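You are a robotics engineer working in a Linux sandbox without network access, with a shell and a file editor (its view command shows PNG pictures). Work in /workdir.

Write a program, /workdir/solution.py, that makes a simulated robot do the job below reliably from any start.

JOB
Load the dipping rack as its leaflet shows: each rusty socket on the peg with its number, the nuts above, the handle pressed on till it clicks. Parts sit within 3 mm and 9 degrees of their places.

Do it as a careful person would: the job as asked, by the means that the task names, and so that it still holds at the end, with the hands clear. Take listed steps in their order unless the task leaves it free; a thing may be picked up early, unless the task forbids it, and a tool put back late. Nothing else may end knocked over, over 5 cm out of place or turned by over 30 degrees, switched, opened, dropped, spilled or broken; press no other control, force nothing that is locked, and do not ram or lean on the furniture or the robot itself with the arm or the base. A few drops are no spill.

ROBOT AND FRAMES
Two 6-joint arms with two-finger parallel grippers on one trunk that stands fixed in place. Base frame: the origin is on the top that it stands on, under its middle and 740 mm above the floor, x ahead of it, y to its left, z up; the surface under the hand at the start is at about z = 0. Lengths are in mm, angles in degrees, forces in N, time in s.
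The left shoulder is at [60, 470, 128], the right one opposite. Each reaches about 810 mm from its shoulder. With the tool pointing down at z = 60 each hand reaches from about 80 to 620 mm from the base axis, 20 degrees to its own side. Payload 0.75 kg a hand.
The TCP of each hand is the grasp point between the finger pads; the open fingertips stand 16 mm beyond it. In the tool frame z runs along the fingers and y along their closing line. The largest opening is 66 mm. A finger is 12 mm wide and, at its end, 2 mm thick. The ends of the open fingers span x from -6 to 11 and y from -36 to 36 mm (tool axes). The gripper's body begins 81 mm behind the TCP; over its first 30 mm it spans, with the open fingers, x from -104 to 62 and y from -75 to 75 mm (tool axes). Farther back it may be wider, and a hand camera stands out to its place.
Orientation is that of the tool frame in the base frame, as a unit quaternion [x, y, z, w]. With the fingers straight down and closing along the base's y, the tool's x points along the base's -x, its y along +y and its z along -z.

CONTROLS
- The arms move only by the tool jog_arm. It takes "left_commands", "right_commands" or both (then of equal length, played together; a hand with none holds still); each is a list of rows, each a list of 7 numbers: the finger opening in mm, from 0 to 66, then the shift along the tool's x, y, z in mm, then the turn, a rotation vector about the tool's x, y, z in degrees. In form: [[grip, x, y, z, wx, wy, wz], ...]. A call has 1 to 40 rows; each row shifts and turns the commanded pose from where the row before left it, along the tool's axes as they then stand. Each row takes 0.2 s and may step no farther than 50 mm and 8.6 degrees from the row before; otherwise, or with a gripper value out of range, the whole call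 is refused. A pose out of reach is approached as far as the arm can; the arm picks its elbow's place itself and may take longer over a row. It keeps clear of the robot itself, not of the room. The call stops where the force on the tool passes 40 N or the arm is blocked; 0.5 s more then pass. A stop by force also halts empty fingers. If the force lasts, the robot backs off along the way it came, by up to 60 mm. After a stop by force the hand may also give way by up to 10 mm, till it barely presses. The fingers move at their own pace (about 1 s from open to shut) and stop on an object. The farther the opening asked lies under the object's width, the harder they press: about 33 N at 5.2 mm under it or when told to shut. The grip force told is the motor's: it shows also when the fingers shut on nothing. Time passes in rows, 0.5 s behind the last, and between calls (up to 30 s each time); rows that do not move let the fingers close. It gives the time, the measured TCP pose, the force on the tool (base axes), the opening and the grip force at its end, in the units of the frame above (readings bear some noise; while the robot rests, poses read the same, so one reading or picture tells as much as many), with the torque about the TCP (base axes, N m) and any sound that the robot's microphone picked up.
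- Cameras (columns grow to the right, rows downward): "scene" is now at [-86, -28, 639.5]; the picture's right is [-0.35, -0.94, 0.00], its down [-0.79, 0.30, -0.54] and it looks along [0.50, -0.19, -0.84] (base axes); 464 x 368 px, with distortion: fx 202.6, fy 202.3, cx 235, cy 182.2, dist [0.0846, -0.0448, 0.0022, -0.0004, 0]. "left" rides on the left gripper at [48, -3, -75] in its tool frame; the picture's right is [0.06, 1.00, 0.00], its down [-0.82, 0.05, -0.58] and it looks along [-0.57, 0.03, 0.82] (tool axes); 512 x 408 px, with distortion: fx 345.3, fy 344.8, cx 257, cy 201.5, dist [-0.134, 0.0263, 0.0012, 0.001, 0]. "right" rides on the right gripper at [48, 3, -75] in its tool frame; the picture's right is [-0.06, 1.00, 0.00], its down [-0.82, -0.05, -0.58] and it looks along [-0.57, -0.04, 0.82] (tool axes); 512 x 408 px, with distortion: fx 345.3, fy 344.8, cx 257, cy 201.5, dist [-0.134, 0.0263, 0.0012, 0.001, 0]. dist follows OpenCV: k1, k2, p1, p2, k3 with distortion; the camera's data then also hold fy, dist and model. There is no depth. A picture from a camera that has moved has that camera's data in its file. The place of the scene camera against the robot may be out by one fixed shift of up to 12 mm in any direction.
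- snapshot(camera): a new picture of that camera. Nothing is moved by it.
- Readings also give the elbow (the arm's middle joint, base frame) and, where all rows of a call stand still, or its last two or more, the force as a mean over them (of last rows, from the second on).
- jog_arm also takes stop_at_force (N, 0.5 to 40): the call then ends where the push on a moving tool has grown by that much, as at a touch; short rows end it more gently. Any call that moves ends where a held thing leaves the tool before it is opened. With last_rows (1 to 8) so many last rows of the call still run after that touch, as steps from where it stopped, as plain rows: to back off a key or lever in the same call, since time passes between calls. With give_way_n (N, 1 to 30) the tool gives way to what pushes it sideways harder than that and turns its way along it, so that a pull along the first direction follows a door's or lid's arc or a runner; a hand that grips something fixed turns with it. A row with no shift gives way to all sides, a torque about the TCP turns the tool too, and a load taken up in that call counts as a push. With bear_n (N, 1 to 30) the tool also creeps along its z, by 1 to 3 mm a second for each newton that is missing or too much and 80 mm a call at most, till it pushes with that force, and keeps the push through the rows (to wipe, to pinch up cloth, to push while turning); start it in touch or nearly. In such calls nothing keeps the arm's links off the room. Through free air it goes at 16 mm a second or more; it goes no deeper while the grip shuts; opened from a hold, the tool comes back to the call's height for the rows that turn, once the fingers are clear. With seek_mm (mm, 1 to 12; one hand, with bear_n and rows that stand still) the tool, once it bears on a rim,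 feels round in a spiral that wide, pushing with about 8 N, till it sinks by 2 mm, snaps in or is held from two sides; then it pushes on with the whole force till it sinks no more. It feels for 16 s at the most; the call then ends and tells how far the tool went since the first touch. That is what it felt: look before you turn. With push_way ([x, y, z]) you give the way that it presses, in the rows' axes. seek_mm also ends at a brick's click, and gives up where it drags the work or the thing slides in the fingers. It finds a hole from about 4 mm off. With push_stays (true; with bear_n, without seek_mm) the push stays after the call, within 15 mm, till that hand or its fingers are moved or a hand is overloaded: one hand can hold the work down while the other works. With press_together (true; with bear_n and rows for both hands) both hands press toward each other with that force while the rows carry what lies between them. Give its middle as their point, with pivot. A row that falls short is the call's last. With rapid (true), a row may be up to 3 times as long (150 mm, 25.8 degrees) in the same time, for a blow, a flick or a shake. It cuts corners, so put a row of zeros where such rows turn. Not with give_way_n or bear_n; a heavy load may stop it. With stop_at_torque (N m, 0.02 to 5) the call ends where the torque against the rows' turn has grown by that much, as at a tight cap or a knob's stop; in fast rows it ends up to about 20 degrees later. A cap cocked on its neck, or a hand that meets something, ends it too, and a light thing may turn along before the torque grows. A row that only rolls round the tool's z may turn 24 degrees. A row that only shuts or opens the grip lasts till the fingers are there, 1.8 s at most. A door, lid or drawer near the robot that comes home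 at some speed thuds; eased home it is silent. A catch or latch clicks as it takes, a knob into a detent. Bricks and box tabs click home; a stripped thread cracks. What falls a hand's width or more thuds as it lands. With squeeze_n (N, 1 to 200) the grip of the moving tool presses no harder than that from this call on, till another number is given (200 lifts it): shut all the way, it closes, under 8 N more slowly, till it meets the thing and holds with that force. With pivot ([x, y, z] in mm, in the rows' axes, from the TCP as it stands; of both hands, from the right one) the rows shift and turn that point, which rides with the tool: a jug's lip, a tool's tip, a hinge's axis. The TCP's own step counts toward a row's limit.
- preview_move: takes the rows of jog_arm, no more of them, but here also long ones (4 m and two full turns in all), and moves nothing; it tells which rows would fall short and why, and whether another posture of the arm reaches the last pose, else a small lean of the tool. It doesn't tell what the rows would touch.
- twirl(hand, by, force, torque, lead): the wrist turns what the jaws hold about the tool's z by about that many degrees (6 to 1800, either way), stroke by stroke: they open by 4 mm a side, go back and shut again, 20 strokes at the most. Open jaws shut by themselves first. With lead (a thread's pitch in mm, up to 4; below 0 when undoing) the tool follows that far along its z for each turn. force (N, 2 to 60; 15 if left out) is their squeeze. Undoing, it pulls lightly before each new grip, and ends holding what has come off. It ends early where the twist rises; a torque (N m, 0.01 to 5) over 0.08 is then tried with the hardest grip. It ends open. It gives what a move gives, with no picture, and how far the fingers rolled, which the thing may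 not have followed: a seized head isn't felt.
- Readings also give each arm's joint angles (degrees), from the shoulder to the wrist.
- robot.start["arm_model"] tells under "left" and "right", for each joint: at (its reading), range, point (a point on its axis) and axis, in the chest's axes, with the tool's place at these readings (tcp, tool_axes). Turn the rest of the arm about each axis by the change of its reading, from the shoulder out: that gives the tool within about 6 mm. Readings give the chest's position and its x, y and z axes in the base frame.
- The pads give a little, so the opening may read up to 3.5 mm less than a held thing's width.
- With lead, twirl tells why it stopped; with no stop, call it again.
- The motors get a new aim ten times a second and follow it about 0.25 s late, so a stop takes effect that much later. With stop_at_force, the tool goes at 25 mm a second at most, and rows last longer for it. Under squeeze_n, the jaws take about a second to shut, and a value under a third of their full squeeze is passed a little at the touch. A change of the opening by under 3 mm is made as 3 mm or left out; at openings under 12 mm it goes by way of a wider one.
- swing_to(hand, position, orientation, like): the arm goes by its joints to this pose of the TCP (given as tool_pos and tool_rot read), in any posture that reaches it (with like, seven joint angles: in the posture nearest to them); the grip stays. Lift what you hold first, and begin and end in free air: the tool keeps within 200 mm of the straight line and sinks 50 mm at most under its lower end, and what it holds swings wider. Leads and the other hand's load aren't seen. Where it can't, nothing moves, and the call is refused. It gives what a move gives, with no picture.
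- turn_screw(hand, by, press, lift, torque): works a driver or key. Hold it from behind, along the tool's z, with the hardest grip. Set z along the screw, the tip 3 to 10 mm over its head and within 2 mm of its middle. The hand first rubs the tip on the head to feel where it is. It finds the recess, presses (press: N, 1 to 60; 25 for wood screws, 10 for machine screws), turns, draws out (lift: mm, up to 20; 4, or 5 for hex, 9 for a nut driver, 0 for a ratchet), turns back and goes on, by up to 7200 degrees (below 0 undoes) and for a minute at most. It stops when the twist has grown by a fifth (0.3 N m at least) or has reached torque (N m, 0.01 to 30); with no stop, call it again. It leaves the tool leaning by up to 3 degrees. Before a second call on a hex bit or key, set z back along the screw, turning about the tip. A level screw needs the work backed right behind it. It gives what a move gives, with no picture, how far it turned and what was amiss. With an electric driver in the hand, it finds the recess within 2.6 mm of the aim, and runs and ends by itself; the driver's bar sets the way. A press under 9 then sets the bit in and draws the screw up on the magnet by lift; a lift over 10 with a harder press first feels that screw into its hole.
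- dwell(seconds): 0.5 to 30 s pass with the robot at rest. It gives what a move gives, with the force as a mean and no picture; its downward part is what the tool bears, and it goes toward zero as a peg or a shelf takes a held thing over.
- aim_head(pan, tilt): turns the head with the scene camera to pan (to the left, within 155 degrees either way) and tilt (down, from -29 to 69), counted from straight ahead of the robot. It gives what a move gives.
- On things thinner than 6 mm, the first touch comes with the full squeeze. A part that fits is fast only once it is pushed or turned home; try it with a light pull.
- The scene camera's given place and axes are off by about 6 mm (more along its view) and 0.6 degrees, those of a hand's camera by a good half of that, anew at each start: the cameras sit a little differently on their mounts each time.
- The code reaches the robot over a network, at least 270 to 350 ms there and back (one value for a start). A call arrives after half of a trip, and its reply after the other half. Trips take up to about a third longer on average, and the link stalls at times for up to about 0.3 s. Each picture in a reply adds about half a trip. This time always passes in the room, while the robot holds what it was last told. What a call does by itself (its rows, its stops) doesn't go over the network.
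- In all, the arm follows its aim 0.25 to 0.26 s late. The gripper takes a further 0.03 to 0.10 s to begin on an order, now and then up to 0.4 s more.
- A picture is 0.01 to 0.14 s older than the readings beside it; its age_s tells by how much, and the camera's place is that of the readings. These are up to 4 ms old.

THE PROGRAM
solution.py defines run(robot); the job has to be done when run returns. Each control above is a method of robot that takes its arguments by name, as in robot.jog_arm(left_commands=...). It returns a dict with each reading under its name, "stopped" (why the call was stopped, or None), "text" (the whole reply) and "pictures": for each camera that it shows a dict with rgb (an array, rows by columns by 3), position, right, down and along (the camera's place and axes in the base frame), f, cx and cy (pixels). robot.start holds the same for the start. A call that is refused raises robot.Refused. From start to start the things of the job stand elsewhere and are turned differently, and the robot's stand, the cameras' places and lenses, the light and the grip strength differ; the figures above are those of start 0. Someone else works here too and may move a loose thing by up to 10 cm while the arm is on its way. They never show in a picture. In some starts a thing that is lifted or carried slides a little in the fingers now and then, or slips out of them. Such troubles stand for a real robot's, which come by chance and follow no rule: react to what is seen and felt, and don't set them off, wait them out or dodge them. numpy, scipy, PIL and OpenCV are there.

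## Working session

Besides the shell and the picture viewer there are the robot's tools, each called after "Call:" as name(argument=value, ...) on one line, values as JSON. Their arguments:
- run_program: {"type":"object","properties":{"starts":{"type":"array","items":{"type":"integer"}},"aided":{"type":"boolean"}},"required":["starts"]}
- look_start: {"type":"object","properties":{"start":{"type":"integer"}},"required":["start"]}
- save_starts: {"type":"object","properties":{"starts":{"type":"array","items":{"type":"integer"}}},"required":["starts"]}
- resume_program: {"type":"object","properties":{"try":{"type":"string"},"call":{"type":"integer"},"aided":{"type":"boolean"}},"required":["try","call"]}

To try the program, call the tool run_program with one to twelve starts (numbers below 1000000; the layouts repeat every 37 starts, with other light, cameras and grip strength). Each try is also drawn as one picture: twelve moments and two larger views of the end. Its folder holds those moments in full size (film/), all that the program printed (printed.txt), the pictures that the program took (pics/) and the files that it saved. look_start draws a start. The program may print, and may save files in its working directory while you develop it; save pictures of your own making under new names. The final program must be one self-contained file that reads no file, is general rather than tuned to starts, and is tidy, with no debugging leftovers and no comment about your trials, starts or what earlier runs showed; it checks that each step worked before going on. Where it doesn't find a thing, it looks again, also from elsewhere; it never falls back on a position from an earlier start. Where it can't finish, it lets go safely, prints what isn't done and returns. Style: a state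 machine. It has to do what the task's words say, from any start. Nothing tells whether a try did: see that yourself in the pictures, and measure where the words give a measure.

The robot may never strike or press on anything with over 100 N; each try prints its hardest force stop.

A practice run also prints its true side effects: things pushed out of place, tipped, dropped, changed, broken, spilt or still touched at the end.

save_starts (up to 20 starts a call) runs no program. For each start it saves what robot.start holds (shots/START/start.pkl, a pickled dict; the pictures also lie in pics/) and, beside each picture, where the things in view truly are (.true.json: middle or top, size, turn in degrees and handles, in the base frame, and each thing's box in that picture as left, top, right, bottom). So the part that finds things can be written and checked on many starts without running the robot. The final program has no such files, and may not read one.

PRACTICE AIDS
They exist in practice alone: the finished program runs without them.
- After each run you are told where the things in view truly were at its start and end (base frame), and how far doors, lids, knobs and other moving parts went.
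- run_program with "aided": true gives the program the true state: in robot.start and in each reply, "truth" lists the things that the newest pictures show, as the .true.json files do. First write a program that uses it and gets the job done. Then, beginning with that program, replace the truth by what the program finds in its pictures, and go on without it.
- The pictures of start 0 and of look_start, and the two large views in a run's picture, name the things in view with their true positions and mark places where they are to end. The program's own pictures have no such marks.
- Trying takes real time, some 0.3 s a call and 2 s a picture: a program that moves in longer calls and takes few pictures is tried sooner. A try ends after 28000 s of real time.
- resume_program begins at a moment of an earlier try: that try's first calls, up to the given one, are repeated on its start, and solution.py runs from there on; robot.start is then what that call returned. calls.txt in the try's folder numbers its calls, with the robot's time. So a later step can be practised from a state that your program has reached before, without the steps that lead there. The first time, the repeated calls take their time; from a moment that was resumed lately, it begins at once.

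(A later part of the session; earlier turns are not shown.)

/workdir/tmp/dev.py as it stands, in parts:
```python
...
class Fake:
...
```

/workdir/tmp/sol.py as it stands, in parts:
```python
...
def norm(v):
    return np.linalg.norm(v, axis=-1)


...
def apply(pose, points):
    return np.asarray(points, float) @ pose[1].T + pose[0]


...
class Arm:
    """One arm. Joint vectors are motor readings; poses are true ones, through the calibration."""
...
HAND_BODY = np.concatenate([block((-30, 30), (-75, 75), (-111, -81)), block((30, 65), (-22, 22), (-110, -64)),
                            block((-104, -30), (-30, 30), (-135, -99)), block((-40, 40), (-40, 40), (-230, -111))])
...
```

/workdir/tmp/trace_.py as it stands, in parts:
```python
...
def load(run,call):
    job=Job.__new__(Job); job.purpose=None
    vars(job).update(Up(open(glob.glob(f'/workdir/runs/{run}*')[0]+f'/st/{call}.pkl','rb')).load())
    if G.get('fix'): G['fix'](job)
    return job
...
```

```bash
cd /workdir; cat tmp/wrapper.py tmp/trace_.py tmp/rp.py tmp/ed.py tmp/sum.sh tmp/build.sh tmp/u7.py; ls runs
```

```text
import sys; sys.path.insert(0,'/workdir/tmp')
from trace_ import *
def run(robot):
    traced(robot,stop=lambda job,s:job.setbacks>5)
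"""dev tracing: wraps sol's functions to log; used by the wrapper and by replay"""
from dev import *
import sol, time, traceback
from sol import *
class Rec2:
    def __init__(s,robot): s.__dict__.update(robot=robot,log=[],start=robot.start,Refused=robot.Refused)
    def __getattr__(s,n):
        def f(**kw):
            try: r=getattr(s.robot,n)(**kw)
            except s.robot.Refused as e:
                s.log.append((n,kw,str(e))); raise
            c=dict(r)
            if 'pictures' in c: c['pictures']={k:{a:b for a,b in v.items() if a!='rgb'} for k,v in c['pictures'].items()}
            s.log.append((n,kw,c)); return r
        return f
G={'on':True,'stop':None}
def N(): return len(G['robot'].log)+(G['resume'][1] if G.get('resume') else 0)
def P(*a):
    if G['on']: print(f'[{N()}]',*a)
def wrap_(owner,name,after):
    f=getattr(owner,name)
    def g(*a,**k):
        r=f(*a,**k); after(r,*a,**k); return r
    g.__name__=name; setattr(owner,name,g)
def ps(p): return f"{p[0].round(1)} lean {lean(p[1]):.1f} hd {heading(p[1]):.1f}"
STATES='locate calibrate survey choose search inspect plan pick set_down carry insert press release verify align find_rack recover give_up finish'.split()
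class Pk(pickle.Pickler):
    def persistent_id(s,o):
        if isinstance(o,Kind): return o.name
        if o is G['robot']: return 'robot'
class Up(pickle.Unpickler):
    def persistent_load(s,n): return G['robot'] if n=='robot' else {k.name:k for k in KINDS}[n]
def dump(job):
    d=G.get('dumpdir')
    if d: os.makedirs(d+'/st',exist_ok=True); Pk(open(f'{d}/st/{N()}.pkl','wb')).dump({k:v for k,v in vars(job).items() if k!='purpose'})
def load(run,call):
    job=Job.__new__(Job); job.purpose=None
    vars(job).update(Up(open(glob.glob(f'/workdir/runs/{run}*')[0]+f'/st/{call}.pkl','rb')).load())
    if G.get('fix'): G['fix'](job)
    return job
def resumed(run,call):
    job=load(run,call); job.locate=getattr(job,G.get('first','choose')); job.run()
def install():
    for s in STATES:
        if not hasattr(Job,s): continue
        def mk(s,f):
            def g(job):
                G['job']=job
                if s=='choose' and not job.holding: dump(job)
                if s not in('choose',): P('==',s,job.part.kind.name if job.part else '', 't',job.right.reply['clock'],'cpu %.0f'%time.process_time())
                r=f(job)
                if s=='calibrate': P('  rack',ps(job.rack.pose),job.rack.numbers(),len(job.rack.sightings),[a.calibration[6:].round(1) for a in job.arms])
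                if s=='survey': P('  parts',len(job.bench.parts),sorted(p.kind.name for p in job.bench.parts))
                if s=='insert': P('  ->',r.__name__,job.right.miss(job.tool_over_seat(0))[:3].round(1),job.misses[-1:])
                if s=='inspect': P('  at',ps(job.part.pose))
                if s=='plan':
                    t=job.grasp.tool(job.part.pose); P('  ',job.purpose.__name__,job.grasp.arm.side,'facing %.0f tilt %.0f lean %.0f'%(facing(t[1]),tilt(t[1]),job.grasp.lean))
                if G['stop'] and G['stop'](job,s): return None
                return r
            g.__name__=s; return g
        setattr(Job,s,mk(s,getattr(Job,s)))
    wrap_(sol,'fit_held',lambda r,v,k,h:P('  held m %.2f'%r.match,'d',(apply(r.pose,k.middle)-apply(h,k.middle)).round(1),'turn',turn_vector(r.pose[1]@h[1].T).round(1)))
    wrap_(Rack,'measure',lambda r,s,v,g,*x:P('  rack m %.2f s %.2f'%(r.match,r.seen),'d',(r.pose[0]-s.pose[0]).round(1),'%.1f'%wrap(heading(r.pose[1])-heading(s.pose[1]))))
    wrap_(Arm,'creep',lambda r,a,g,*x:(not r or G.get('v')) and P('  creep',r,'miss',a.miss(g)[:3].round(1),'F %.1f/%.1f'%(a.force[2],a.drag)))
    wrap_(Arm,'centre',lambda r,a,g,*x:P('  centre miss',a.miss(g).round(1)))
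    wrap_(Arm,'push',lambda r,a,*x:P('  push z %.1f'%(a.tool()[0][2]),a.tool()[0][:2],a.force))
    wrap_(Rack,'gauge_twist',lambda r,s,v:P('  twist',r,'%.1f'%s.twist))
    wrap_(Planner,'play',lambda r,*a:P('  play',r))
    wrap_(Arm,'fingers',lambda r,a,o:o==0 and P('  gap',a.gap))
    f=sol.fit_edges
    def fe(views,shape,shade,pose,spread,*a):
        r=f(views,shape,shade,pose,spread,*a)
        if sys._getframe(1).f_code.co_name=='shows_seated':
            d=compose(invert(pose),r.pose); P('  seated m %.2f s %.2f'%(r.match,r.seen),ps(d))
        return r
    sol.fit_edges=fe
    def snd(r,a,aims):
        if a.reply.get('heard'): P('  HEARD',a.reply['heard'])
    wrap_(Arm,'send',snd)
def traced(robot,stop=None,resume=None,fix=None):
    G['resume']=resume; G['dumpdir']='.'; G['fix']=fix; json.dump(resume,open('resume.json','w')); tofile(); G['robot']=r=Rec2(robot); G['stop']=stop; install()
    try: resumed(*resume) if resume else sol.run(r)
    except Exception: traceback.print_exc(file=sys.stdout)
    finally:
        st=dict(robot.start); pickle.dump((st,r.log),open('log.pkl','wb'))
        open('code.py','w').write(open(sol.__file__).read())
"""offline replay of a run: from rp import *; job=replay(run, upto)"""
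from trace_ import *
import trace_
class End(BaseException): pass
class Replay:
    class Refused(Exception): pass
    def __init__(s,run,upto=None):
        s.dir=glob.glob(f'/workdir/runs/{run}*')[0]; s.start,s.rec=pickle.load(open(s.dir+'/log.pkl','rb')); s.i=0; s.resume=json.load(open(s.dir+'/resume.json')) if os.path.exists(s.dir+'/resume.json') else None; s.off=s.resume[1] if s.resume else 0; s.upto=upto-s.off if upto else len(s.rec)
        s.files=sorted(f for f in glob.glob(s.dir+'/pics/*.png') if not os.path.basename(f).startswith('000'))
        s.files.sort(key=lambda f:int(os.path.basename(f).split('_')[0])); s.pics={}; k=0
        for i,(n,kw,r) in enumerate(s.rec):
            if isinstance(r,dict):
                for c in r.get('pictures',{}):
                    s.pics[i,c]=s.files[k] if k<len(s.files) else None; k+=1
    def reply(s,i):
        n,kw,r=s.rec[i]
        if isinstance(r,str): raise s.Refused(r)
        r=dict(r); r['pictures']={c:dict(v,rgb=np.array(Image.open(s.pics[i,c]).convert('RGB'))) for c,v in r.get('pictures',{}).items()}
        return r
    def __getattr__(s,name):
        def f(**kw):
            if s.i>=s.upto or s.rec[s.i][0]!=name: raise End(f'end at {s.i} {name}')
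            s.i+=1; return s.reply(s.i-1)
        return f
VIEWS={}
def replay(run,upto=None,quiet=True):
    R=Replay(run,upto); G['robot']=r=Rec2(R); G['on']=not quiet; G['resume']=R.resume
    if not G.get('inst'):
        install(); G['inst']=1; wrap_(Arm,'look',lambda v,a:VIEWS.__setitem__(N(),v))
    try: resumed(*R.resume) if R.resume else sol.run(r)
    except End as e: print(e)
    return G['job']
def replay_from(run,call,upto=None,quiet=True):
    """starts from the state saved at that call"""
    R=Replay(run,upto); R.i=call-R.off; G['robot']=Rec2(R); G['on']=not quiet; G['resume']=(run,call)
    if not G.get('inst'):
        install(); G['inst']=1; wrap_(Arm,'look',lambda v,a:VIEWS.__setitem__(N(),v))
    try: resumed(run,call)
    except End as e: print(e)
    return G['job']
def pics(run,calls,cols=4,sc=.5,f='/workdir/tmp/m.png'):
    R=Replay(run); ims=[]
    for (i,c),p in R.pics.items():
        if i+1+R.off in calls:
            im=cv2.resize(np.array(Image.open(p).convert('RGB'))[::-1,::-1],(int(512*sc),int(408*sc)),interpolation=cv2.INTER_AREA if sc<1 else cv2.INTER_CUBIC); cv2.putText(im,f'{i+1+R.off}{c[0]}',(2,12),0,.45,(255,0,0),1); ims.append(im)
    cols=min(cols,len(ims)); ims+=[ims[0]*0]*(-len(ims)%cols)
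    Image.fromarray(np.vstack([np.hstack(ims[i:i+cols]) for i in range(0,len(ims),cols)])).save(f)
if __name__=='__main__':
    a=sys.argv; calls=eval('['+a[2]+']') if '-' not in a[2] else range(int(a[2].split('-')[0]),int(a[2].split('-')[1])+1)
    pics(a[1],calls,int(a[3]) if len(a)>3 else 4,float(a[4]) if len(a)>4 else .5)
import glob
def sub(a,b,n=1):
    hits=[f for f in sorted(glob.glob('/workdir/src/*.py')) if a in open(f).read()]
    assert len(hits)==1 or (n==0 and hits),(hits,a[:80])
    for f in hits:
        s=open(f).read(); assert n==0 or s.count(a)==n,(f,s.count(a),a[:80]); open(f,'w').write(s.replace(a,b))
def between(a,b,new):
    """replace from the start of a up to (not including) b"""
    hits=[f for f in sorted(glob.glob('/workdir/src/*.py')) if a in open(f).read()]
    assert len(hits)==1,(hits,a)
    s=open(hits[0]).read(); assert s.count(a)==1; i=s.index(a); j=s.index(b,i+len(a)) if b else len(s); open(hits[0],'w').write(s[:i]+new+s[j:])
for d in /workdir/runs/$1_*; do echo "#### $(basename $d) $(tail -1 $d/out.txt | cut -c1-80)"; grep -E "Setback|Traceback|Error|Not done|-> carry|HEARD|twist|  parts|== (search|find_rack|recover)" $d/out.txt | cut -c1-${2:-110}; done
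cd /workdir; cat src/[a-z]_*.py > tmp/sol.py
from dev import *
from sol import *
NAMES={'twelve':12,'fourteen':14,'seventeen':17,'nineteen':19,'twenty-two':22,'twenty-four':24}
def kindof(name):
    w=name.split()
    if w[-1]=='socket': return [k for k in SOCKETS if k.number==NAMES[w[2]]][0]
    return {'tube':TUBE,'deck':DECK,'nut':NUT,'collar':COLLAR,'handle':HANDLE}.get(w[-1])
def draw(v,kind,pose,half=60,sc=3):
    c=v.project(apply(pose,kind.middle)); e=kind.edges(apply(invert(pose),v.pose[0])); px=v.project(apply(pose,e.points))
    M=np.array([[-sc,0,half*sc+sc*c[0]],[0,-sc,half*sc+sc*c[1]]],float)
    im=cv2.warpAffine(((v.rgb/255)**.7*255).astype(np.uint8),M,(int(2*half*sc),int(2*half*sc)),flags=cv2.INTER_CUBIC)
    for p,s in zip(px@M[:,:2].T+M[:,2],v.shows(px)): cv2.circle(im,tuple((p*8).round().astype(int)),8,(0,255,0) if s else (255,0,0),-1,cv2.LINE_AA,3)
    return im
def sheet(ims,cols,f='/workdir/tmp/m.png'):
    ims=ims+[ims[0]*0]*(-len(ims)%cols)
    Image.fromarray(np.vstack([np.hstack(ims[i:i+cols]) for i in range(0,len(ims),cols)])).save(f)
if __name__=='__main__':
  ims=[]
  for n in (0,3):
    V,rp=pickle.load(open(f'/workdir/runs/009_start{n}/views.pkl','rb'))
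    for v in V:
        if not v.truth: continue
        k=kindof(v.truth['name'])
        if k in (HANDLE,None): continue
        v.hidden[3:-3,3:-3]=0; v.hide_fingers(v.gap)
        c=np.array(v.truth['centre'])*[1,1,0]
        best=None
        for yaw in ((0,20,40) if k.period else (0,)):
            f=fit_edges([v],k.edges,GREY,(c,rz(yaw)),[10,10,.01,.01,.01,20],(12,8,5,3,2,2))
            if best is None or f.match>best.match: best=f
        f=fit_edges([v],k.edges,GREY,best.pose,[10,10,10,.01,.01,20],(2,2))
        print(n,v.side,k.name,best.pose[0]-c,round(wrap(heading(best.pose[1])-v.truth['yaw'],60),1),round(best.match,2),'z',f.pose[0][2].round(2),round(f.match,2))
        ims.append(draw(v,k,best.pose,60,2))
  sheet(ims,7)
002_start1
004_start0
005_start0
006_start0
006_start1
006_start2
007_start0
008_start0
008_start3
009_start0
009_start3
010_start3
011_start3
012_start3
013_start8
014_start8
015_start8
016_start8
017_start4
017_start5
017_start6
018_start0
018_start1
018_start10
018_start11
018_start12
018_start13
018_start14
018_start15
018_start2
018_start3
018_start7
018_start9
019_start12
020_start12
020_start15
```

```bash
cd /workdir; cp tmp/wrapper.py solution.py; cat tmp/x2.py; cat tmp/dev.py; bash tmp/sum.sh 018 130 | head -150
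```

```text
from dev import *
from sol import *
from scipy.optimize import least_squares
D=[o for f in sorted(glob.glob('../runs/020*/prev.pkl')) for o in pickle.load(open(f,'rb'))]
arm=Arm(Fake(12),'right')
B=[];free=[]
for o in D:
    c=np.zeros(3) if o[0] else arm.shoulder*[1,1,0]
    if o[6] and o[6]>3 and 'body' in o[7]: B.append((int(o[0]),o[5][o[6]-1][0]-c,o[5][o[6]-1][1],o))
    elif not o[6]: free.append((int(o[0]),o[5][-1][0]-c,o[5][-1][1],o))
def pts(x):
    # rail corners, camera, box, fingertip
    return np.array([[x[0],x[1],x[2]],[x[0],-x[1],x[2]],[-x[3],x[1],x[2]],[-x[3],-x[1],x[2]],[x[4],0,x[5]],[-x[6],0,x[7]],[0,40,10],[0,-40,10]])
def dist(x,b):
    P=apply((b[1],b[2]),pts(x)); r=norm(P[:,:2])
    if b[0]: return min(np.maximum(r-x[12],P[:,2]-x[13]).min(),(r-x[14]).min())
    return min(np.maximum(r-x[8],P[:,2]-x[9]).min(),np.maximum(r-x[10],P[:,2]-x[11]).min())
x0=np.array([20,75,-90,20,62,-80,104,-100,100,100,70,200,50,60,20.])
f=lambda x:np.r_[[dist(x,b) for b in B],[min(dist(x,b),0) for b in free],(x-x0)*.1]
r=least_squares(f,x0,loss='soft_l1',f_scale=4); print(r.x); d=np.array([dist(r.x,b) for b in B]); k=np.array([b[0] for b in B])
for p in (0,1): print(np.percentile(d[k==p],[0,5,25,50,75,95,100]))
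for i in np.argsort(-d)[:14]: o=B[i][3]; print(int(o[0]),'az %4.0f fc %4.0f z %3.0f pitch %d r %3.0f'%(o[1],o[2],o[3],o[4],norm(B[i][1][:2])),round(d[i]))
for z in (25,50,75,100,140,200):
    print(z,[(int(max([norm(b[1][:2]) for b in B if b[0]==p and b[3][3]==z and b[3][4]==0] or [0]))) for p in (0,1)])
print()
H=hand_points(66)
for p in (0,1):
    P=[apply((b[1],b[2]),H) for b in B if b[0]==p]; res=[]
    for T1 in ((70,80,90,100,110,120,130,140,160) if p==0 else (40,60,80,100)):
      for R2 in ((40,60,70,80,90,100) if p==0 else (25,30,35,40,45)):
        for T2 in ((160,200,300) if p==0 else (700,)):
            need=[]
            for X in P:
                r=norm(X[:,:2]); 
                if np.maximum(r-R2,X[:,2]-T2).min()<=0: continue
                need.append(r[X[:,2]<T1].min(initial=999))
            R1=np.percentile(need,98)
            depth=[max(R1-norm(X[:,:2])[X[:,2]<T1].min(initial=999),R2-norm(X[:,:2])[X[:,2]<T2].min(initial=999)) for X in P]
            res.append((np.mean(depth),np.std(depth),T1,R1,R2,T2,max(need)))
    for r in sorted(res)[:6]: print(p,np.round(r,0))
import sys,os,pickle,numpy as np
np.set_printoptions(precision=2,suppress=True,linewidth=170)
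def startno(): return int(os.getcwd().split('start')[-1].split('_')[0])
class Rec:
    """records all calls and replies"""
    def __init__(s,robot): s.__dict__.update(robot=robot,log=[],start=robot.start,Refused=robot.Refused)
    def __getattr__(s,n):
        def f(**kw):
            r=getattr(s.robot,n)(**kw); s.log.append((n,kw,r)); return r
        return f
def tofile():
    sys.stdout=open('out.txt','w',buffering=1)
import json,glob
from PIL import Image
def loadpic(path):
    d=json.load(open(path[:-4]+'.json')); d['rgb']=np.array(Image.open(path).convert('RGB')); return d
class Fake:
    def __init__(s,n): s.start=pickle.load(open(f'/workdir/shots/{n%37}/start.pkl','rb')); s.next=None
    def snapshot(s,camera): return {'pictures':{camera:s.next}}
def strip(log): return [(n,kw,{k:v for k,v in r.items() if k!='pictures'}) for n,kw,r in log]
#### 018_start0 The rack is loaded.
[65]   parts 16 ['collar', 'deck', 'handle', 'nut', 'nut', 'nut', 'nut', 'nut', 'nut', 'socket 12', 'socket 14', 'socket 17', 'soc
Setback: the right arm stopped: stopped in row 13 (right hand): the arm was blocked; the commanded pose is now the measured one
[527] == recover nut t 843.5 cpu 41
[629]   twist True 3.4
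[646]   twist True -0.2
[787]   HEARD snap
#### 018_start1 The rack is loaded.
[65]   parts 16 ['collar', 'deck', 'handle', 'nut', 'nut', 'nut', 'nut', 'nut', 'nut', 'socket 12', 'socket 14', 'socket 17', 'soc
[379]   -> carry [-0.2  1.  24.5] [array([0.85, 0.55, 0.  ])]
[635]   twist True 6.4
[654]   twist True -0.1
[799]   HEARD snap
#### 018_start10 The rack is loaded.
[65]   parts 16 ['collar', 'deck', 'handle', 'nut', 'nut', 'nut', 'nut', 'nut', 'nut', 'socket 12', 'socket 14', 'socket 17', 'soc
Setback: the socket 19 is not where it was
[294] == recover socket 19 t 490.4 cpu 31
[295] == search socket 19 t 492.6 cpu 31
[355]   -> carry [-0.7 -2.  16.2] [array([0.78, 0.44, 0.  ])]
Setback: the hand did not get down to the socket 14
[380] == recover socket 14 t 627.5 cpu 37
[700]   twist True 6.2
[720]   twist True 0.4
[855]   HEARD snap
#### 018_start11 The rack is loaded.
[65]   parts 15 ['collar', 'deck', 'handle', 'nut', 'nut', 'nut', 'nut', 'nut', 'nut', 'socket 12', 'socket 14', 'socket 17', 'soc
[65] == search  t 120.7 cpu 13
Setback: the socket 24 is not where it was
[143] == recover socket 24 t 246.3 cpu 26
[144] == search socket 24 t 248.3 cpu 26
[261]   -> carry [ 1.1  1.  26.9] [array([0.9 , 0.79, 0.  ])]
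[675]   twist True 5.2
[693]   twist True -2.0
[709]   twist True 0.3
[830]   HEARD snap
#### 018_start12 [677] == recover nut t 1085.3 cpu 52
[65]   parts 16 ['collar', 'deck', 'handle', 'nut', 'nut', 'nut', 'nut', 'nut', 'nut', 'socket 12', 'socket 14', 'socket 17', 'soc
[309]   -> carry [ 0.2  3.8 24.9] [array([1.03, 3.06, 0.  ])]
Setback: the hand did not get down to the nut
[603] == recover nut t 949.8 cpu 48
Setback: the right arm stopped: stopped in row 21 (right hand): the arm was blocked (upper arm on something outside); the commande
[609] == recover nut t 965.2 cpu 48
Setback: the hand did not get down to the nut
[623] == recover nut t 992.4 cpu 49
Setback: the hand did not get down to the nut
[641] == recover nut t 1022.2 cpu 50
Setback: the hand did not get down to the nut
[659] == recover nut t 1051.2 cpu 51
Setback: the hand did not get down to the nut
[677] == recover nut t 1085.3 cpu 52
#### 018_start13 The rack is loaded.
[65]   parts 16 ['collar', 'deck', 'handle', 'nut', 'nut', 'nut', 'nut', 'nut', 'nut', 'socket 12', 'socket 14', 'socket 17', 'soc
Setback: the tube is not where it was
[67] == recover tube t 124.7 cpu 12
[68] == search tube t 126.8 cpu 12
[291]   -> carry [ 1.3  2.  25.6] [array([0.12, 0.52, 0.  ])]
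Setback: the socket 12 is not where it was
[372] == recover socket 12 t 592.8 cpu 34
[373] == search socket 12 t 594.6 cpu 34
[663]   twist True 3.4
[684]   twist True -1.9
[798]   HEARD snap
#### 018_start14 [592] == recover nut t 886.5 cpu 43
[65]   parts 16 ['collar', 'deck', 'handle', 'nut', 'nut', 'nut', 'nut', 'nut', 'nut', 'socket 12', 'socket 14', 'socket 17', 'soc
[167]   -> carry [-0.8 -0.4 23.9] [array([-0.75,  0.24,  0.  ])]
[206]   -> carry [ 2.6  2.6 23.2] [array([1.69, 0.23, 0.  ])]
[217]   -> carry [ 0.4  2.4 22. ] [array([2.09, 1.48, 0.  ])]
Setback: the right arm stopped: it fell short
[576] == recover nut t 869.2 cpu 41
Setback: the right arm stopped: it fell short
[580] == recover nut t 873.4 cpu 42
Setback: the right arm stopped: it fell short
[582] == recover nut t 875.7 cpu 42
Setback: the right arm stopped: it fell short
[586] == recover nut t 880.0 cpu 43
Setback: the right arm stopped: it fell short
[590] == recover nut t 884.2 cpu 43
Setback: the right arm stopped: it fell short
[592] == recover nut t 886.5 cpu 43
#### 018_start15 [639] == recover nut t 1062.2 cpu 49
[63]   parts 16 ['collar', 'deck', 'handle', 'nut', 'nut', 'nut', 'nut', 'nut', 'nut', 'socket 12', 'socket 14', 'socket 17', 'soc
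Setback: the left arm stopped: stopped in row 6 (left hand): the held thing left the tool; the commanded pose is now the measured 
[310] == recover socket 14 t 488.9 cpu 30
[313] == search socket 14 t 488.9 cpu 30
Setback: the right arm stopped: it fell short
[615] == recover nut t 998.7 cpu 47
Setback: the right arm stopped: it fell short
[622] == recover nut t 1019.2 cpu 47
Setback: the right arm stopped: it fell short
[627] == recover nut t 1030.0 cpu 48
Setback: the right arm stopped: it fell short
[631] == recover nut t 1036.8 cpu 48
Setback: the right arm stopped: it fell short
[635] == recover nut t 1049.5 cpu 49
Setback: the right arm stopped: it fell short
[639] == recover nut t 1062.2 cpu 49
#### 018_start2 [445] == recover socket 17 t 735.8 cpu 69
[65]   parts 16 ['collar', 'deck', 'handle', 'nut', 'nut', 'nut', 'nut', 'nut', 'nut', 'socket 12', 'socket 14', 'socket 17', 'soc
Setback: the socket 24 is not where it was
[137] == recover socket 24 t 220.5 cpu 19
Setback: the right arm stopped: stopped in row 20 (right hand): the held thing left the tool; the commanded pose is now the measur
[255] == recover socket 17 t 410.2 cpu 28
Setback: the socket 17 does not sit in its place
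[267] == recover socket 17 t 441.5 cpu 29
[268] == search socket 17 t 443.2 cpu 29
Setback: the socket 17 is not to be seen
[312] == recover socket 17 t 517.9 cpu 39
[313] == search socket 17 t 519.8 cpu 39
Setback: the socket 17 is not to be seen
[357] == recover socket 17 t 592.0 cpu 49
[358] == search socket 17 t 593.8 cpu 49
Setback: the socket 17 is not to be seen
[400] == recover socket 17 t 661.2 cpu 59
[401] == search socket 17 t 663.0 cpu 59
Setback: the socket 17 is not to be seen
[445] == recover socket 17 t 735.8 cpu 69
#### 018_start3 The rack is loaded.
[65]   parts 16 ['collar', 'deck', 'handle', 'nut', 'nut', 'nut', 'nut', 'nut', 'nut', 'socket 12', 'socket 14', 'socket 17', 'soc
Setback: the hand did not get down to the socket 22
[185] == recover socket 22 t 319.9 cpu 22
[619]   twist True 3.1
[636]   twist True 4.5
[652]   twist True -1.7
[797]   -> carry [-2.6  1.3 24.6] [array([-0.96,  0.66,  0.  ])]
[804]   -> carry [ 1.1  1.1 26.8] [array([-0.63,  0.86,  0.  ])]
[846]   HEARD snap
#### 018_start7 [312] == recover socket 19 t 590.6 cpu 37
[65]   parts 16 ['collar', 'deck', 'handle', 'nut', 'nut', 'nut', 'nut', 'nut', 'nut', 'socket 12', 'socket 14', 'socket 17', 'soc
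Setback: the hand did not get down to the socket 22
[157] == recover socket 22 t 269.8 cpu 17
Setback: the right arm stopped: stopped in row 8 (right hand): the held thing left the tool; the commanded pose is now the measure
[205] == recover socket 19 t 364.0 cpu 21
[207] == search socket 19 t 367.6 cpu 21
Setback: the right arm stopped: stopped in row 8 (right hand): the held thing left the tool; the commanded pose is now the measure
[223] == recover socket 19 t 402.2 cpu 24
[225] == search socket 19 t 405.6 cpu 24
Setback: the right arm stopped: stopped in row 8 (right hand): the held thing left the tool; the commanded pose is now the measure
[294] == recover socket 19 t 545.8 cpu 32
[296] == search socket 19 t 549.7 cpu 32
Setback: the socket 19 is not where it was
[302] == recover socket 19 t 566.2 cpu 34
Setback: the socket 19 is not where it was
[305] == recover socket 19 t 571.4 cpu 35
[306] == search socket 19 t 573.6 cpu 35
Setback: the socket 19 is not where it was
[312] == recover socket 19 t 590.6 cpu 37
#### 018_start9 The rack is loaded.
[65]   parts 16 ['collar', 'deck', 'handle', 'nut', 'nut', 'nut', 'nut', 'nut', 'nut', 'socket 12', 'socket 14', 'socket 17', 'soc
Setback: the socket 22 is not where it was
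[201] == recover socket 22 t 343.1 cpu 24
```

```bash
cd /workdir/tmp; cat x1.py | head -40; cat > x3.py <<'E'
from dev import *
from sol import *
D=[o for f in sorted(glob.glob('../runs/020*/prev.pkl')) for o in pickle.load(open(f,'rb'))]
arm=Arm(Fake(12),'right')
print(len(D))
for o in D:
    if o[0] or o[3]>25: continue
    c=arm.shoulder*[1,1,0]
    r=norm((o[5][o[6]-1][0]-c)[:2]) if o[6] else norm((o[5][-1][0]-c)[:2])
    print('az %4.0f fc %4.0f z %3.0f pitch %3d r %3.0f'%(o[1],o[2],o[3],o[4],r),o[6],(o[7] or '')[-60:] if o[6] else 'free')
E
python x3.py | head -90
```

```text
from dev import *
from sol import *
import collections
D=[o for f in sorted(glob.glob('../runs/020*/prev.pkl')) for o in pickle.load(open(f,'rb'))]
print(len(D),collections.Counter((o[0],o[7]) for o in D))
arm=Arm(Fake(12),'right')
for pole in (0,1):
  for o in sorted((o for o in D if o[0]==pole and o[4]==0 and o[6] and o[6]>3 and 'body' in o[7] and o[3]<=75),key=lambda o:abs(o[2]))[::2]:
    p=o[5][o[6]-1][0]; c=0 if pole else arm.shoulder
    print(int(pole),'az %4.0f fc %4.0f z %3.0f r %3.0f'%(o[1],o[2],o[3],norm((p-c)[:2])),end=' | ')
  print()
520
az   54 fc -127 z  25 pitch  20 r 145 28 the arm would meet the robot's body
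az   71 fc   53 z  25 pitch -36 r 140 29 the arm would meet the robot's body
az   44 fc  -27 z  25 pitch   0 r 155 26 the arm would meet the robot's body
az   92 fc   -8 z  25 pitch -36 r 105 36 the arm would meet the robot's body
az  -26 fc  -32 z  25 pitch  36 r 200 17 the arm would meet the robot's body
az  -11 fc -103 z  25 pitch   0 r 170 23 the arm would meet the robot's body
az   70 fc   35 z  25 pitch -12 r 145 28 the arm would meet the robot's body
az   30 fc   -5 z  25 pitch  36 r 270 3 the arm can't take that pose from this posture
az  -29 fc -141 z  25 pitch -36 r 205 16 the arm would meet the robot's body
az   41 fc  -52 z  25 pitch  12 r 180 21 the arm would meet the robot's body
az  -34 fc  -33 z  25 pitch -36 r 135 30 the arm would meet the robot's body
az   -9 fc  -67 z  25 pitch   0 r 170 23 the arm would meet the robot's body
az   41 fc  159 z  25 pitch  12 r 135 30 the arm would meet the robot's body
az  -12 fc   34 z  25 pitch   0 r 155 26 the arm would meet the robot's body
az   73 fc   53 z  25 pitch  20 r 175 22 the arm would meet the robot's body
az   99 fc   61 z  25 pitch  20 r 185 20 the arm would meet the robot's body
az   98 fc   -5 z  25 pitch  12 r 180 21 the arm would meet the robot's body
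az   35 fc -111 z  25 pitch  12 r 170 23 the arm would meet the robot's body
az    8 fc  128 z  25 pitch   0 r 160 25 the arm would meet the robot's body
az   -1 fc    5 z  25 pitch -12 r 120 33 the arm would meet the robot's body
az   62 fc   49 z  25 pitch  12 r 170 23 the arm would meet the robot's body
az   69 fc -130 z  25 pitch   0 r 155 26 the arm would meet the robot's body
az  -32 fc   42 z  25 pitch   0 r 165 24 the arm would meet the robot's body
az    6 fc   97 z  25 pitch   0 r 165 24 the arm would meet the robot's body
az   44 fc  -81 z  25 pitch  36 r 175 22 the arm would meet the robot's body
az   91 fc  -74 z  25 pitch   0 r 170 23 the arm would meet the robot's body
az   28 fc   64 z  25 pitch   0 r 175 22 the arm would meet the robot's body
az  -22 fc  136 z  25 pitch   0 r 170 23 the arm would meet the robot's body
az   96 fc -138 z  25 pitch -12 r 170 23 the arm would meet the robot's body
az   87 fc  -12 z  25 pitch -12 r 120 33 the arm would meet the robot's body
az   35 fc  135 z  25 pitch -36 r 205 16 the arm would meet the robot's body
az   33 fc -110 z  25 pitch   0 r 175 22 the arm would meet the robot's body
az   92 fc   -5 z  25 pitch   0 r 125 32 the arm would meet the robot's body
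az  -27 fc   37 z  25 pitch  36 r 200 17 the arm would meet the robot's body
az   83 fc   59 z  25 pitch -28 r 155 26 the arm would meet the robot's body
az   71 fc   83 z  25 pitch   0 r 165 24 the arm would meet the robot's body
az   32 fc  138 z  25 pitch  20 r 145 28 the arm would meet the robot's body
az   85 fc  -66 z  25 pitch  20 r 180 21 the arm would meet the robot's body
az  -19 fc   25 z  25 pitch  36 r 200 17 the arm would meet the robot's body
az  -36 fc   16 z  25 pitch -12 r 130 31 the arm would meet the robot's body
az   78 fc   -3 z  25 pitch -28 r 105 36 the arm would meet the robot's body
az  -37 fc   81 z  25 pitch -36 r 170 23 the arm would meet the robot's body
az  -33 fc -100 z  25 pitch -28 r 185 20 the arm would meet the robot's body
az   16 fc   27 z  25 pitch -28 r 130 31 the arm would meet the robot's body
az    3 fc -158 z  25 pitch -28 r 255 6 the arm would meet the robot's body
az    8 fc  -47 z  25 pitch  20 r 170 23 the arm would meet the robot's body
az   15 fc   -6 z  25 pitch   0 r 130 31 the arm would meet the robot's body
az  -11 fc   24 z  25 pitch -12 r 135 30 the arm would meet the robot's body
az   99 fc  -52 z  25 pitch  20 r 180 21 the arm would meet the robot's body
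az   97 fc   93 z  25 pitch -36 r 180 21 the arm would meet the robot's body
az   42 fc  -83 z  25 pitch -36 r 170 23 the arm would meet the robot's body
az    8 fc  -10 z  25 pitch  12 r 160 25 the arm would meet the robot's body
az   88 fc  -48 z  25 pitch  36 r 195 18 the arm would meet the robot's body
az  -30 fc   64 z  25 pitch   0 r 180 21 the arm would meet the robot's body
az   24 fc  -72 z  25 pitch -28 r 160 25 the arm would meet the robot's body
az   52 fc  125 z  25 pitch -28 r 195 18 the arm would meet the robot's body
az   23 fc  145 z  25 pitch  20 r 130 31 the arm would meet the robot's body
az  -30 fc  -20 z  25 pitch -12 r 135 30 the arm would meet the robot's body
az   34 fc   19 z  25 pitch  12 r 155 26 the arm would meet the robot's body
az   23 fc  152 z  25 pitch   0 r 145 28 the arm would meet the robot's body
az   79 fc  -25 z  25 pitch -36 r 125 32 the arm would meet the robot's body
az   73 fc   58 z  25 pitch   0 r 160 25 the arm would meet the robot's body
az   47 fc  142 z  25 pitch  12 r 150 27 the arm would meet the robot's body
az  -13 fc    6 z  25 pitch -36 r 110 35 the arm would meet the robot's body
az   72 fc  -21 z  25 pitch -12 r 135 30 the arm would meet the robot's body
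az   75 fc  -64 z  25 pitch  12 r 165 24 the arm would meet the robot's body
az   48 fc   78 z  25 pitch  36 r 190 19 the arm would meet the robot's body
az  -20 fc  -69 z  25 pitch  36 r 195 18 the arm would meet the robot's body
az   29 fc -107 z  25 pitch  20 r 170 23 the arm would meet the robot's body
az   -5 fc  143 z  25 pitch -28 r 220 13 the arm would meet the robot's body
az  -11 fc -112 z  25 pitch  20 r 155 26 the arm would meet the robot's body
az   40 fc  -96 z  25 pitch -28 r 180 21 the arm would meet the robot's body
az   37 fc  -20 z  25 pitch   0 r 145 28 the arm would meet the robot's body
az  -33 fc  -81 z  25 pitch   0 r 175 22 the arm would meet the robot's body
az  -35 fc   57 z  25 pitch -28 r 155 26 the arm would meet the robot's body
az  -10 fc   41 z  25 pitch -36 r 130 31 the arm would meet the robot's body
az   15 fc   93 z  25 pitch -12 r 170 23 the arm would meet the robot's body
az  -27 fc -120 z  25 pitch -12 r 180 21 the arm would meet the robot's body
az   74 fc   61 z  25 pitch  12 r 165 24 the arm would meet the robot's body
az  -14 fc   36 z  25 pitch   0 r 150 27 the arm would meet the robot's body
az   94 fc  135 z  25 pitch  36 r 125 32 the arm would meet the robot's body
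az  -22 fc   45 z  25 pitch  12 r 175 22 the arm would meet the robot's body
az  -21 fc   66 z  25 pitch   0 r 175 22 the arm would meet the robot's body
az   52 fc  119 z  25 pitch   0 r 175 22 the arm would meet the robot's body
az  -34 fc   95 z  25 pitch -28 r 180 21 the arm would meet the robot's body
az   77 fc  -94 z  25 pitch  20 r 165 24 the arm would meet the robot's body
az   64 fc  133 z  25 pitch   0 r 165 24 the arm would meet the robot's body
az   38 fc  -90 z  25 pitch -36 r 170 23 the arm would meet the robot's body
az   34 fc -135 z  25 pitch -12 r 175 22 the arm would meet the robot's body
```

```bash
cd /workdir/tmp; cat > x4.py <<'E'
from dev import *
from sol import *
import collections
out=[]
for n in range(37):
    seen={}
    for f in glob.glob(f'../shots/{n}/pics/*.true.json'):
        d=json.load(open(f))
        for t in (d if isinstance(d,list) else d.get('things',d)):
            seen[t['name']]=t
    for nm,t in seen.items():
        c=t.get('centre') or t.get('middle') or t.get('top')
        r=np.hypot(c[0]-60,c[1]+470); rp=np.hypot(c[0],c[1]); rl=np.hypot(c[0]-60,c[1]-470)
        if min(r,rl)<200 or rp<150: out.append((min(r,rl),n,nm,c,round(r),round(rp),round(rl)))
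for o in sorted(out,key=lambda o:o[0]): print(o[1:])
E
python x4.py
```

```text
(15, 'big rusty nut', [179.0, -465.0, 7.0], 119, 498, 943)
(25, 'big rusty nut', [98.0, -340.0, 7.0], 135, 354, 811)
(23, 'big rusty nut', [190.0, -509.0, 7.0], 136, 543, 988)
(26, 'big rusty nut', [141.0, -341.0, 7.0], 152, 369, 815)
(17, 'big rusty nut', [167.0, -334.0, 7.0], 173, 373, 811)
(28, 'big rusty nut', [246.0, -429.0, 7.0], 190, 495, 918)
(29, 'big rusty nut', [207.0, -347.0, 7.0], 192, 404, 830)
(5, 'big rusty nut', [91.0, -280.0, 7.0], 193, 294, 751)
(1, 'big rusty nut', [255.0, -433.0, 7.0], 198, 503, 924)
(11, 'big rusty nut', [204.0, -333.0, 7.0], 199, 391, 816)
(11, 'orange lifting handle', [80.0, -111.0, 12.0], 360, 137, 581)
(29, 'rusty size twelve socket', [91.0, -92.0, 13.0], 379, 129, 563)
(5, 'rusty size seventeen socket', [94.0, 80.0, 15.0], 551, 123, 391)
(35, 'rusty size twelve socket', [114.0, 71.0, 13.0], 544, 134, 403)
(27, 'rusty size twelve socket', [125.0, 62.0, 13.0], 536, 140, 413)
(15, 'rusty size twenty-four socket', [133.0, -59.0, 18.0], 417, 145, 534)
(13, 'rusty size nineteen socket', [138.0, -57.0, 16.0], 420, 149, 533)
(33, 'rusty size twenty-two socket', [125.0, -40.0, 17.0], 435, 131, 514)
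(32, 'rusty size seventeen socket', [117.0, -32.0, 15.0], 442, 121, 505)
(22, 'short black collar', [140.0, -32.0, 7.0], 445, 144, 508)
(28, 'long grey tube', [142.0, 29.0, 22.0], 506, 145, 449)
(18, 'rusty size twenty-two socket', [117.0, -20.0, 17.0], 454, 119, 493)
(4, 'rusty size twelve socket', [93.0, -17.0, 13.0], 454, 95, 488)
(21, 'short black collar', [111.0, -11.0, 7.0], 462, 112, 484)
(13, 'rusty size twenty-four socket', [111.0, 10.0, 18.0], 483, 111, 463)
```

```bash
cd /workdir/tmp; cat > x5.py <<'E'
from dev import *
from sol import *
from scipy.optimize import least_squares
D=[o for f in sorted(glob.glob('../runs/020*/prev.pkl')) for o in pickle.load(open(f,'rb'))]
arm=Arm(Fake(12),'right')
B=[];free=[]
for o in D:
    c=np.zeros(3) if o[0] else arm.shoulder*[1,1,0]
    if o[6] and o[6]>3 and 'body' in o[7]: B.append((int(o[0]),o[5][o[6]-1][0]-c,o[5][o[6]-1][1],o))
S=[b for b in B if b[0]==0]
# sphere model: n spheres in the tool frame, shoulder = vertical capsule from z0 to z1
def dist(x,b,n):
    s=x[2:].reshape(n,4); P=apply((b[1],b[2]),s[:,:3]); dz=P[:,2]-np.clip(P[:,2],x[0],x[1])
    return (np.sqrt(norm(P[:,:2])**2+dz**2)-s[:,3]).min()
rng=np.random.default_rng(0)
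for n,x0 in ((4,[0,60, 0,50,-95,115, 0,-50,-95,115, 50,0,-85,110, -75,0,-115,115]),(5,[0,60, 0,50,-95,115, 0,-50,-95,115, 50,0,-85,110, -75,0,-115,115, 0,0,-20,90]),(6,[0,60, 0,50,-95,115, 0,-50,-95,115, 50,0,-85,110, -75,0,-115,115, 0,0,-20,90,0,0,-200,120])):
    x0=np.array(x0,float)
    r=least_squares(lambda x:np.r_[[dist(x,b,n) for b in S],(x-x0)*.03],x0,loss='soft_l1',f_scale=4)
    d=np.array([dist(r.x,b,n) for b in S]); print(n,r.x[:2],r.x[2:].reshape(n,4),np.percentile(d,[0,2,10,25,50,75,90,98,100]))
for p in (0,1):
    P=[apply((b[1],b[2]),HAND_BODY) for b in B if b[0]==p]; res=[]
    for T1 in ((70,80,90,100,110,120,130,140,160) if p==0 else (40,60,80,100)):
      for R2 in ((40,60,70,80,90,100) if p==0 else (25,30,35,40,45)):
        for T2 in ((160,200,300) if p==0 else (700,)):
            need=[]
            for X in P:
                r=norm(X[:,:2]); 
                if np.maximum(r-R2,X[:,2]-T2).min()<=0: continue
                need.append(r[X[:,2]<T1].min(initial=999))
            R1=np.percentile(need,98)
            depth=[max(R1-norm(X[:,:2])[X[:,2]<T1].min(initial=999),R2-norm(X[:,:2])[X[:,2]<T2].min(initial=999)) for X in P]
            res.append((np.mean(depth),np.std(depth),T1,R1,R2,T2,max(need)))
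    for r in sorted(res)[:4]: print(p,np.round(r,0))
E
python x5.py
```

```text
4 [ 0.   48.01] [[  -1.25   33.57  -43.25  141.15]
 [  -2.89  -35.04  -33.09  137.66]
 [  22.97   -1.61 -116.62  145.02]
 [-106.94  -23.09 -180.62  128.17]] [-21.16 -13.96  -8.47  -4.15  -0.2    4.83  10.41  22.19  42.66]
5 [ 0.   51.78] [[  -0.58   34.78  -43.29  138.43]
 [  -4.08  -36.39  -44.01  138.57]
 [  -6.84    2.32 -120.64  168.29]
 [ -89.98    7.74 -205.45  167.16]
 [   1.78  -19.7    26.53  107.19]] [-21.07 -13.56  -8.18  -4.31  -0.26   4.17   8.46  15.06  26.86]
6 [ 0.04 55.37] [[  -1.1    35.75  -56.45  142.22]
 [  -3.79  -37.24  -46.26  137.71]
 [  32.7    -5.12 -116.73  131.46]
 [-108.3   -31.87 -178.93  116.26]
 [   0.22   -8.43   27.96  108.2 ]
 [   0.      0.   -200.    120.  ]] [-23.11 -16.4   -9.79  -4.74  -0.13   4.22   8.99  14.6   35.75]
0 [ 78.  62. 160. 176.  70. 200. 999.]
0 [ 78.  62. 160. 175.  80. 200. 999.]
0 [ 80.  61. 160. 175.  90. 200. 999.]
0 [ 80.  31. 160. 173.  80. 300. 180.]
1 [ 42. 157.  40. 999.  25. 700. 999.]
1 [ 47. 156.  40. 999.  30. 700. 999.]
1 [ 51. 155.  40. 999.  35. 700. 999.]
1 [ 56. 155.  40. 999.  40. 700. 999.]
```

```bash
cd /workdir; ls runs/020_start12 runs/019_start12; cat runs/020_start12/solution.py 2>/dev/null | head -60; head -c 2500 runs/019_start12/printed.txt; head -c 1500 runs/019_start12/out.txt
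```

```text
runs/019_start12:
calls.txt
film
film.png
out.txt
pics
printed.txt
solution.py

runs/020_start12:
calls.txt
film
film.png
out.txt
pics
prev.pkl
printed.txt
solution.py
import sys,re; sys.path.insert(0,'/workdir/tmp')
from dev import *
from sol import *
def run(robot):
    tofile()
    arm=Arm(robot,'right'); out=[]; rng=np.random.default_rng(startno())
    def rows(poses):
        poses=[arm.forward(arm.aim),*poses]
        return [[66.,*map(float,p),*map(float,turn_vector(R))] for p,R in (compose(invert(a),b) for a,b in zip(poses,poses[1:]))]
    for n in range(260):
        pole=n%4==0
        az=rng.uniform(-80,20) if pole else rng.uniform(-40,100); fc=rng.uniform(-165,165); z=rng.choice([25,25,50,75,100,140,200]); pitch=rng.choice([0,0,0,12,-12,-28,36,-36,20])
        c=np.zeros(3) if pole else arm.shoulder*[1,1,0]
        out_=bearing(polar(120,az)-arm.shoulder) if pole else az
        R=hand_turn(out_+fc,pitch)
        P=[(np.array([330,-330,200.]),hand_turn(20)),(np.array([330,-330,200.]),hand_turn(out_+fc/2))]+[(c+polar(r,az,z),R) for r in np.linspace(270,85,38)-(60 if pole else 0)]
        try: r=robot.preview_move(right_commands=rows(P))
        except robot.Refused as e: print(e); continue
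        t=r['text']; m=re.search(r'\(row (\d+): ([^;]*)',t)
        out.append((pole,az,fc,z,pitch,P,int(m[1]) if m else None,m[2] if m else '',t))
    pickle.dump(out,open('prev.pkl','wb'))
[[-175.0, 175.0], [-104.0, 70.0], [0.0, 0.0], [2.0, 178.0], [-175.0, 175.0], [-105.0, 126.0], [-175.0, 175.0]]
{'stopped': None, 'right hand would fall short': "row 30, 31, 32, 33, 34, 35, 36, 37, 38, 39 (row 30: the arm would meet the robot's body; short by 6.0 mm and 0.0 degrees; no clear posture reaches the last pose from here)", 'pictures': {}}
right hand would fall short: row 30, 31, 32, 33, 34, 35, 36, 37, 38, 39 (row 30: the arm would meet the robot's body; short by 6.0 mm and 0.0 degrees; no clear posture reaches the last pose from here)
{'stopped': None, 'right hand would fall short': "row 22, 23, 24, 25, 26, 27, 28, 29, 30, 31, 32, 33, 34, 35, 36, 37, 38, 39 (row 22: the arm would meet the robot's body; short by 4.0 mm and 0.0 degrees; no clear posture reaches the last pose from here)", 'pictures': {}}
right hand would fall short: row 22, 23, 24, 25, 26, 27, 28, 29, 30, 31, 32, 33, 34, 35, 36, 37, 38, 39 (row 22: the arm would meet the robot's body; short by 4.0 mm and 0.0 degrees; no clear posture reaches the last pose from here)
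{'stopped': None, 'right hand would fall short': "row 28, 29, 30, 31, 32, 33, 34, 35, 36, 37, 38, 39 (row 28: the arm would meet the robot's body; short by 6.0 mm and 0.0 degrees; no clear posture reaches the last pose from here)", 'pictures': {}}
right hand would fall short: row 28, 29, 30, 31, 32, 33, 34, 35, 36, 37, 38, 39 (row 28: the arm would meet the robot's body; short by 6.0 mm and 0.0 degrees; no clear posture reaches the last po
```

```bash
cd /workdir/tmp; cat > x6.py <<'E'
from dev import *
import collections,re
D=[o for f in sorted(glob.glob('../runs/020*/prev.pkl')) for o in pickle.load(open(f,'rb'))]
print([o[8] for o in D if not o[6]][:2])
keys=collections.Counter(); ex={}
for d in sorted(glob.glob('../runs/018_*')):
    st,log=pickle.load(open(d+'/log.pkl','rb'))
    for i,(n,kw,r) in enumerate(log):
        if isinstance(r,dict):
            for k in r: keys[k]+=1; ex.setdefault(k,[]).append((d[-7:],i+1,r[k]))
for k,c in keys.items():
    if c<5000: print(k,c,[str(e)[:230] for e in ex[k][:6]])
st,log=pickle.load(open('../runs/018_start14/log.pkl','rb'))
for i in (574,575,579): print(i+1,log[i][0],log[i][2]['text'][:420],'\n')
st,log=pickle.load(open('../runs/018_start12/log.pkl','rb'))
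for i in (600,601,602): print(i+1,log[i][0],log[i][2]['text'][:320],'\n')
E
python x6.py
```

```text
['every row is in reach', 'every row is in reach']
left joints allow a turn about the tool's z of 1167 ["('_start0', 1, [170.0, -170.0])", "('_start0', 21, [170.0, -170.0])", "('_start0', 23, [130.0, -210.0])", "('_start0', 25, [90.0, -250.0])", "('_start0', 27, [160.0, -190.0])", "('_start0', 29, [220.0, -130.0])"]
taken 1560 ["('_start0', 3, '')", "('_start0', 5, '')", "('_start0', 7, '')", "('_start0', 9, '')", "('_start0', 11, '')", "('_start0', 13, '')"]
left_mean force 964 ["('_start0', 71, [-4.92, 4.65, -0.82])", "('_start0', 77, [0.7, -0.89, 3.38])", "('_start0', 91, [-0.66, 2.62, 1.84])", "('_start0', 93, [0.36, -2.91, -2.08])", "('_start0', 99, [2.34, -0.91, 0.89])", "('_start0', 105, [1.75, -0.77, 0.32])"]
right_mean force 964 ["('_start0', 71, [-1.38, -0.25, -0.67])", "('_start0', 77, [-1.47, -0.26, -0.55])", "('_start0', 91, [-0.43, -0.04, -0.05])", "('_start0', 93, [-0.38, -0.01, 0.06])", "('_start0', 99, [-1.35, -4.61, -0.21])", "('_start0', 105, [0.23, 1.01, 3.93])"]
the right upper arm leant on something, up to 19 N 1 ["('_start0', 527, '')"]
stops so far 292 ["('_start0', 527, 1)", "('_start0', 528, 1)", "('_start0', 529, 1)", "('_start0', 531, 1)", "('_start0', 533, 1)", "('_start0', 534, 1)"]
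stopped in row 13 (right hand) 1 ["('_start0', 527, 'the arm was blocked; the commanded pose is now the measured one')"]
the right upper arm leant on something, up to 6 N 1 ["('_start0', 528, '')"]
heard 8 ["('_start0', 787, 'snap')", "('_start1', 799, 'snap')", "('start10', 855, 'snap')", "('start11', 830, 'snap')", "('start13', 798, 'snap')", "('_start2', 255, 'thud')"]
the right upper arm leant on something, up to 21 N 1 ["('start10', 630, '')"]
the right upper arm leant on something, up to 24 N 1 ["('start10', 632, '')"]
right hand out of reach, approached as far as the arm can 23 ['(\'start12\', 592, "row 19 (row 19: the arm would meet the robot\'s body; short by 5.0 mm and 0.0 degrees)")', '(\'start12\', 595, "row 4 (row 4: the arm would meet the robot\'s body; short by 4.0 mm and 0.0 degrees)")', '(\'start12\', 596, "row 1 (row 1: the arm would meet the robot\'s body; short by 4.0 mm and 0.0 degrees)")', '(\'start12\', 597, "row 1 (row 1: the arm would meet the robot\'s body; short by 3.0 mm and 1.0 degrees)")', '(\'start12\', 603, "row 1 (row 1: the arm would meet the robot\'s body; short by 4.0 mm and 0.0 degrees)")', '(\'start12\', 613, "row 31 (row 31: the arm would meet the robot\'s body; short by 20.0 mm and 1.0 degrees)")']
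the right upper arm leant on something, up to 10 N 2 ["('start12', 594, '')", "('start12', 595, '')"]
the right upper arm leant on something, up to 42 N 1 ["('start12', 609, '')"]
hardest press of base, trunk or arm so far 64 ["('start12', 609, '42 N')", "('start12', 610, '42 N')", "('start12', 611, '42 N')", "('start12', 613, '42 N')", "('start12', 615, '42 N')", "('start12', 616, '42 N')"]
stopped in row 21 (right hand) 1 ["('start12', 609, 'the arm was blocked (upper arm on something outside); the commanded pose is now the measured one')"]
the right upper arm leant on something, up to 9 N 1 ["('start12', 610, '')"]
the right upper arm leant on something, up to 4 N 1 ["('start12', 611, '')"]
the right upper arm leant on something, up to 8 N 1 ["('start12', 629, '')"]
the right upper arm leant on something, up to 12 N 1 ["('start12', 631, '')"]
the right upper arm leant on something, up to 13 N 1 ["('start12', 632, '')"]
the right upper arm leant on something, up to 15 N 3 ["('start12', 665, '')", "('start12', 667, '')", "('start12', 668, '')"]
stopped in row 6 (left hand) 1 ["('start15', 310, 'the held thing left the tool; the commanded pose is now the measured one')"]
the right upper arm leant on something, up to 22 N 1 ["('start15', 637, '')"]
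the right upper arm leant on something, up to 23 N 1 ["('start15', 639, '')"]
stopped in row 20 (right hand) 1 ["('_start2', 255, 'the held thing left the tool; the commanded pose is now the measured one')"]
stopped in row 8 (right hand) 3 ["('_start7', 205, 'the held thing left the tool; the commanded pose is now the measured one')", "('_start7', 223, 'the held thing left the tool; the commanded pose is now the measured one')", "('_start7', 294, 'the held thing left the tool; the commanded pose is now the measured one')"]
575 snapshot taken 

576 jog_arm clock: 869.2
left_tool_pos: [297.5, 374.1, 225.2]
left_tool_rot: [0.191, 0.981, -0.03, 0.02]
left_wrist_force: [-0.1, -0.6, 0.5]
left_torque: [-0.01, 0.03, 0.04]
left_finger_gap: 65.5
left_grip_force: 0.1
left_joint angles: [19.6, -21.3, 0.0, 112.2, 3.0, 86.4, -2.6]
left_elbow: [10.0, 488.1, 428.9]
right_tool_pos: [185.9, -380.2, 81.9]
right_tool_rot: [0.974, -0.205, -0.086, -0.033]
right_wrist_force: [2.8, 2.1, 1.9] 

580 jog_arm clock: 873.4
left_tool_pos: [297.5, 374.1, 225.2]
left_tool_rot: [0.191, 0.981, -0.03, 0.02]
left_wrist_force: [1.0, -0.1, 0.6]
left_torque: [0.0, -0.02, 0.01]
left_finger_gap: 65.5
left_grip_force: 0.1
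left_joint angles: [19.6, -21.3, 0.0, 112.2, 3.0, 86.4, -2.6]
left_elbow: [10.0, 488.1, 428.9]
right_tool_pos: [185.6, -380.5, 81.8]
right_tool_rot: [0.974, -0.204, -0.087, -0.035]
right_wrist_force: [-0.4, 1.4, -0.2] 

601 jog_arm clock: 947.7
left_tool_pos: [289.1, 383.3, 218.3]
left_tool_rot: [0.177, 0.984, 0.002, -0.008]
left_wrist_force: [-0.4, 0.2, -0.1]
left_torque: [0.01, 0.0, 0.01]
left_finger_gap: 65.9
left_grip_force: 0.1
left_joint angles: [20.8, -21.0, 0.0, 113.1, -0.1, 88.8, 0.3]
left_elbow: [11.9, 488.0, 429.0]
right_tool_pos: [199 

602 jog_arm clock: 948.8
left_tool_pos: [289.1, 383.3, 218.3]
left_tool_rot: [0.177, 0.984, 0.002, -0.008]
left_wrist_force: [-0.2, -0.4, 0.4]
left_torque: [0.04, -0.04, 0.0]
left_finger_gap: 65.9
left_grip_force: 0.0
left_joint angles: [20.8, -21.0, 0.0, 113.1, -0.1, 88.8, 0.3]
left_elbow: [11.9, 488.0, 429.0]
right_tool_pos: [19 

603 jog_arm clock: 949.8
left_tool_pos: [289.1, 383.3, 218.3]
left_tool_rot: [0.177, 0.984, 0.002, -0.008]
left_wrist_force: [0.3, 0.0, -0.7]
left_torque: [-0.01, 0.0, 0.01]
left_finger_gap: 65.9
left_grip_force: 0.0
left_joint angles: [20.8, -21.0, 0.0, 113.1, -0.1, 88.8, 0.3]
left_elbow: [11.9, 488.0, 429.0]
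right_tool_pos: [199 
```

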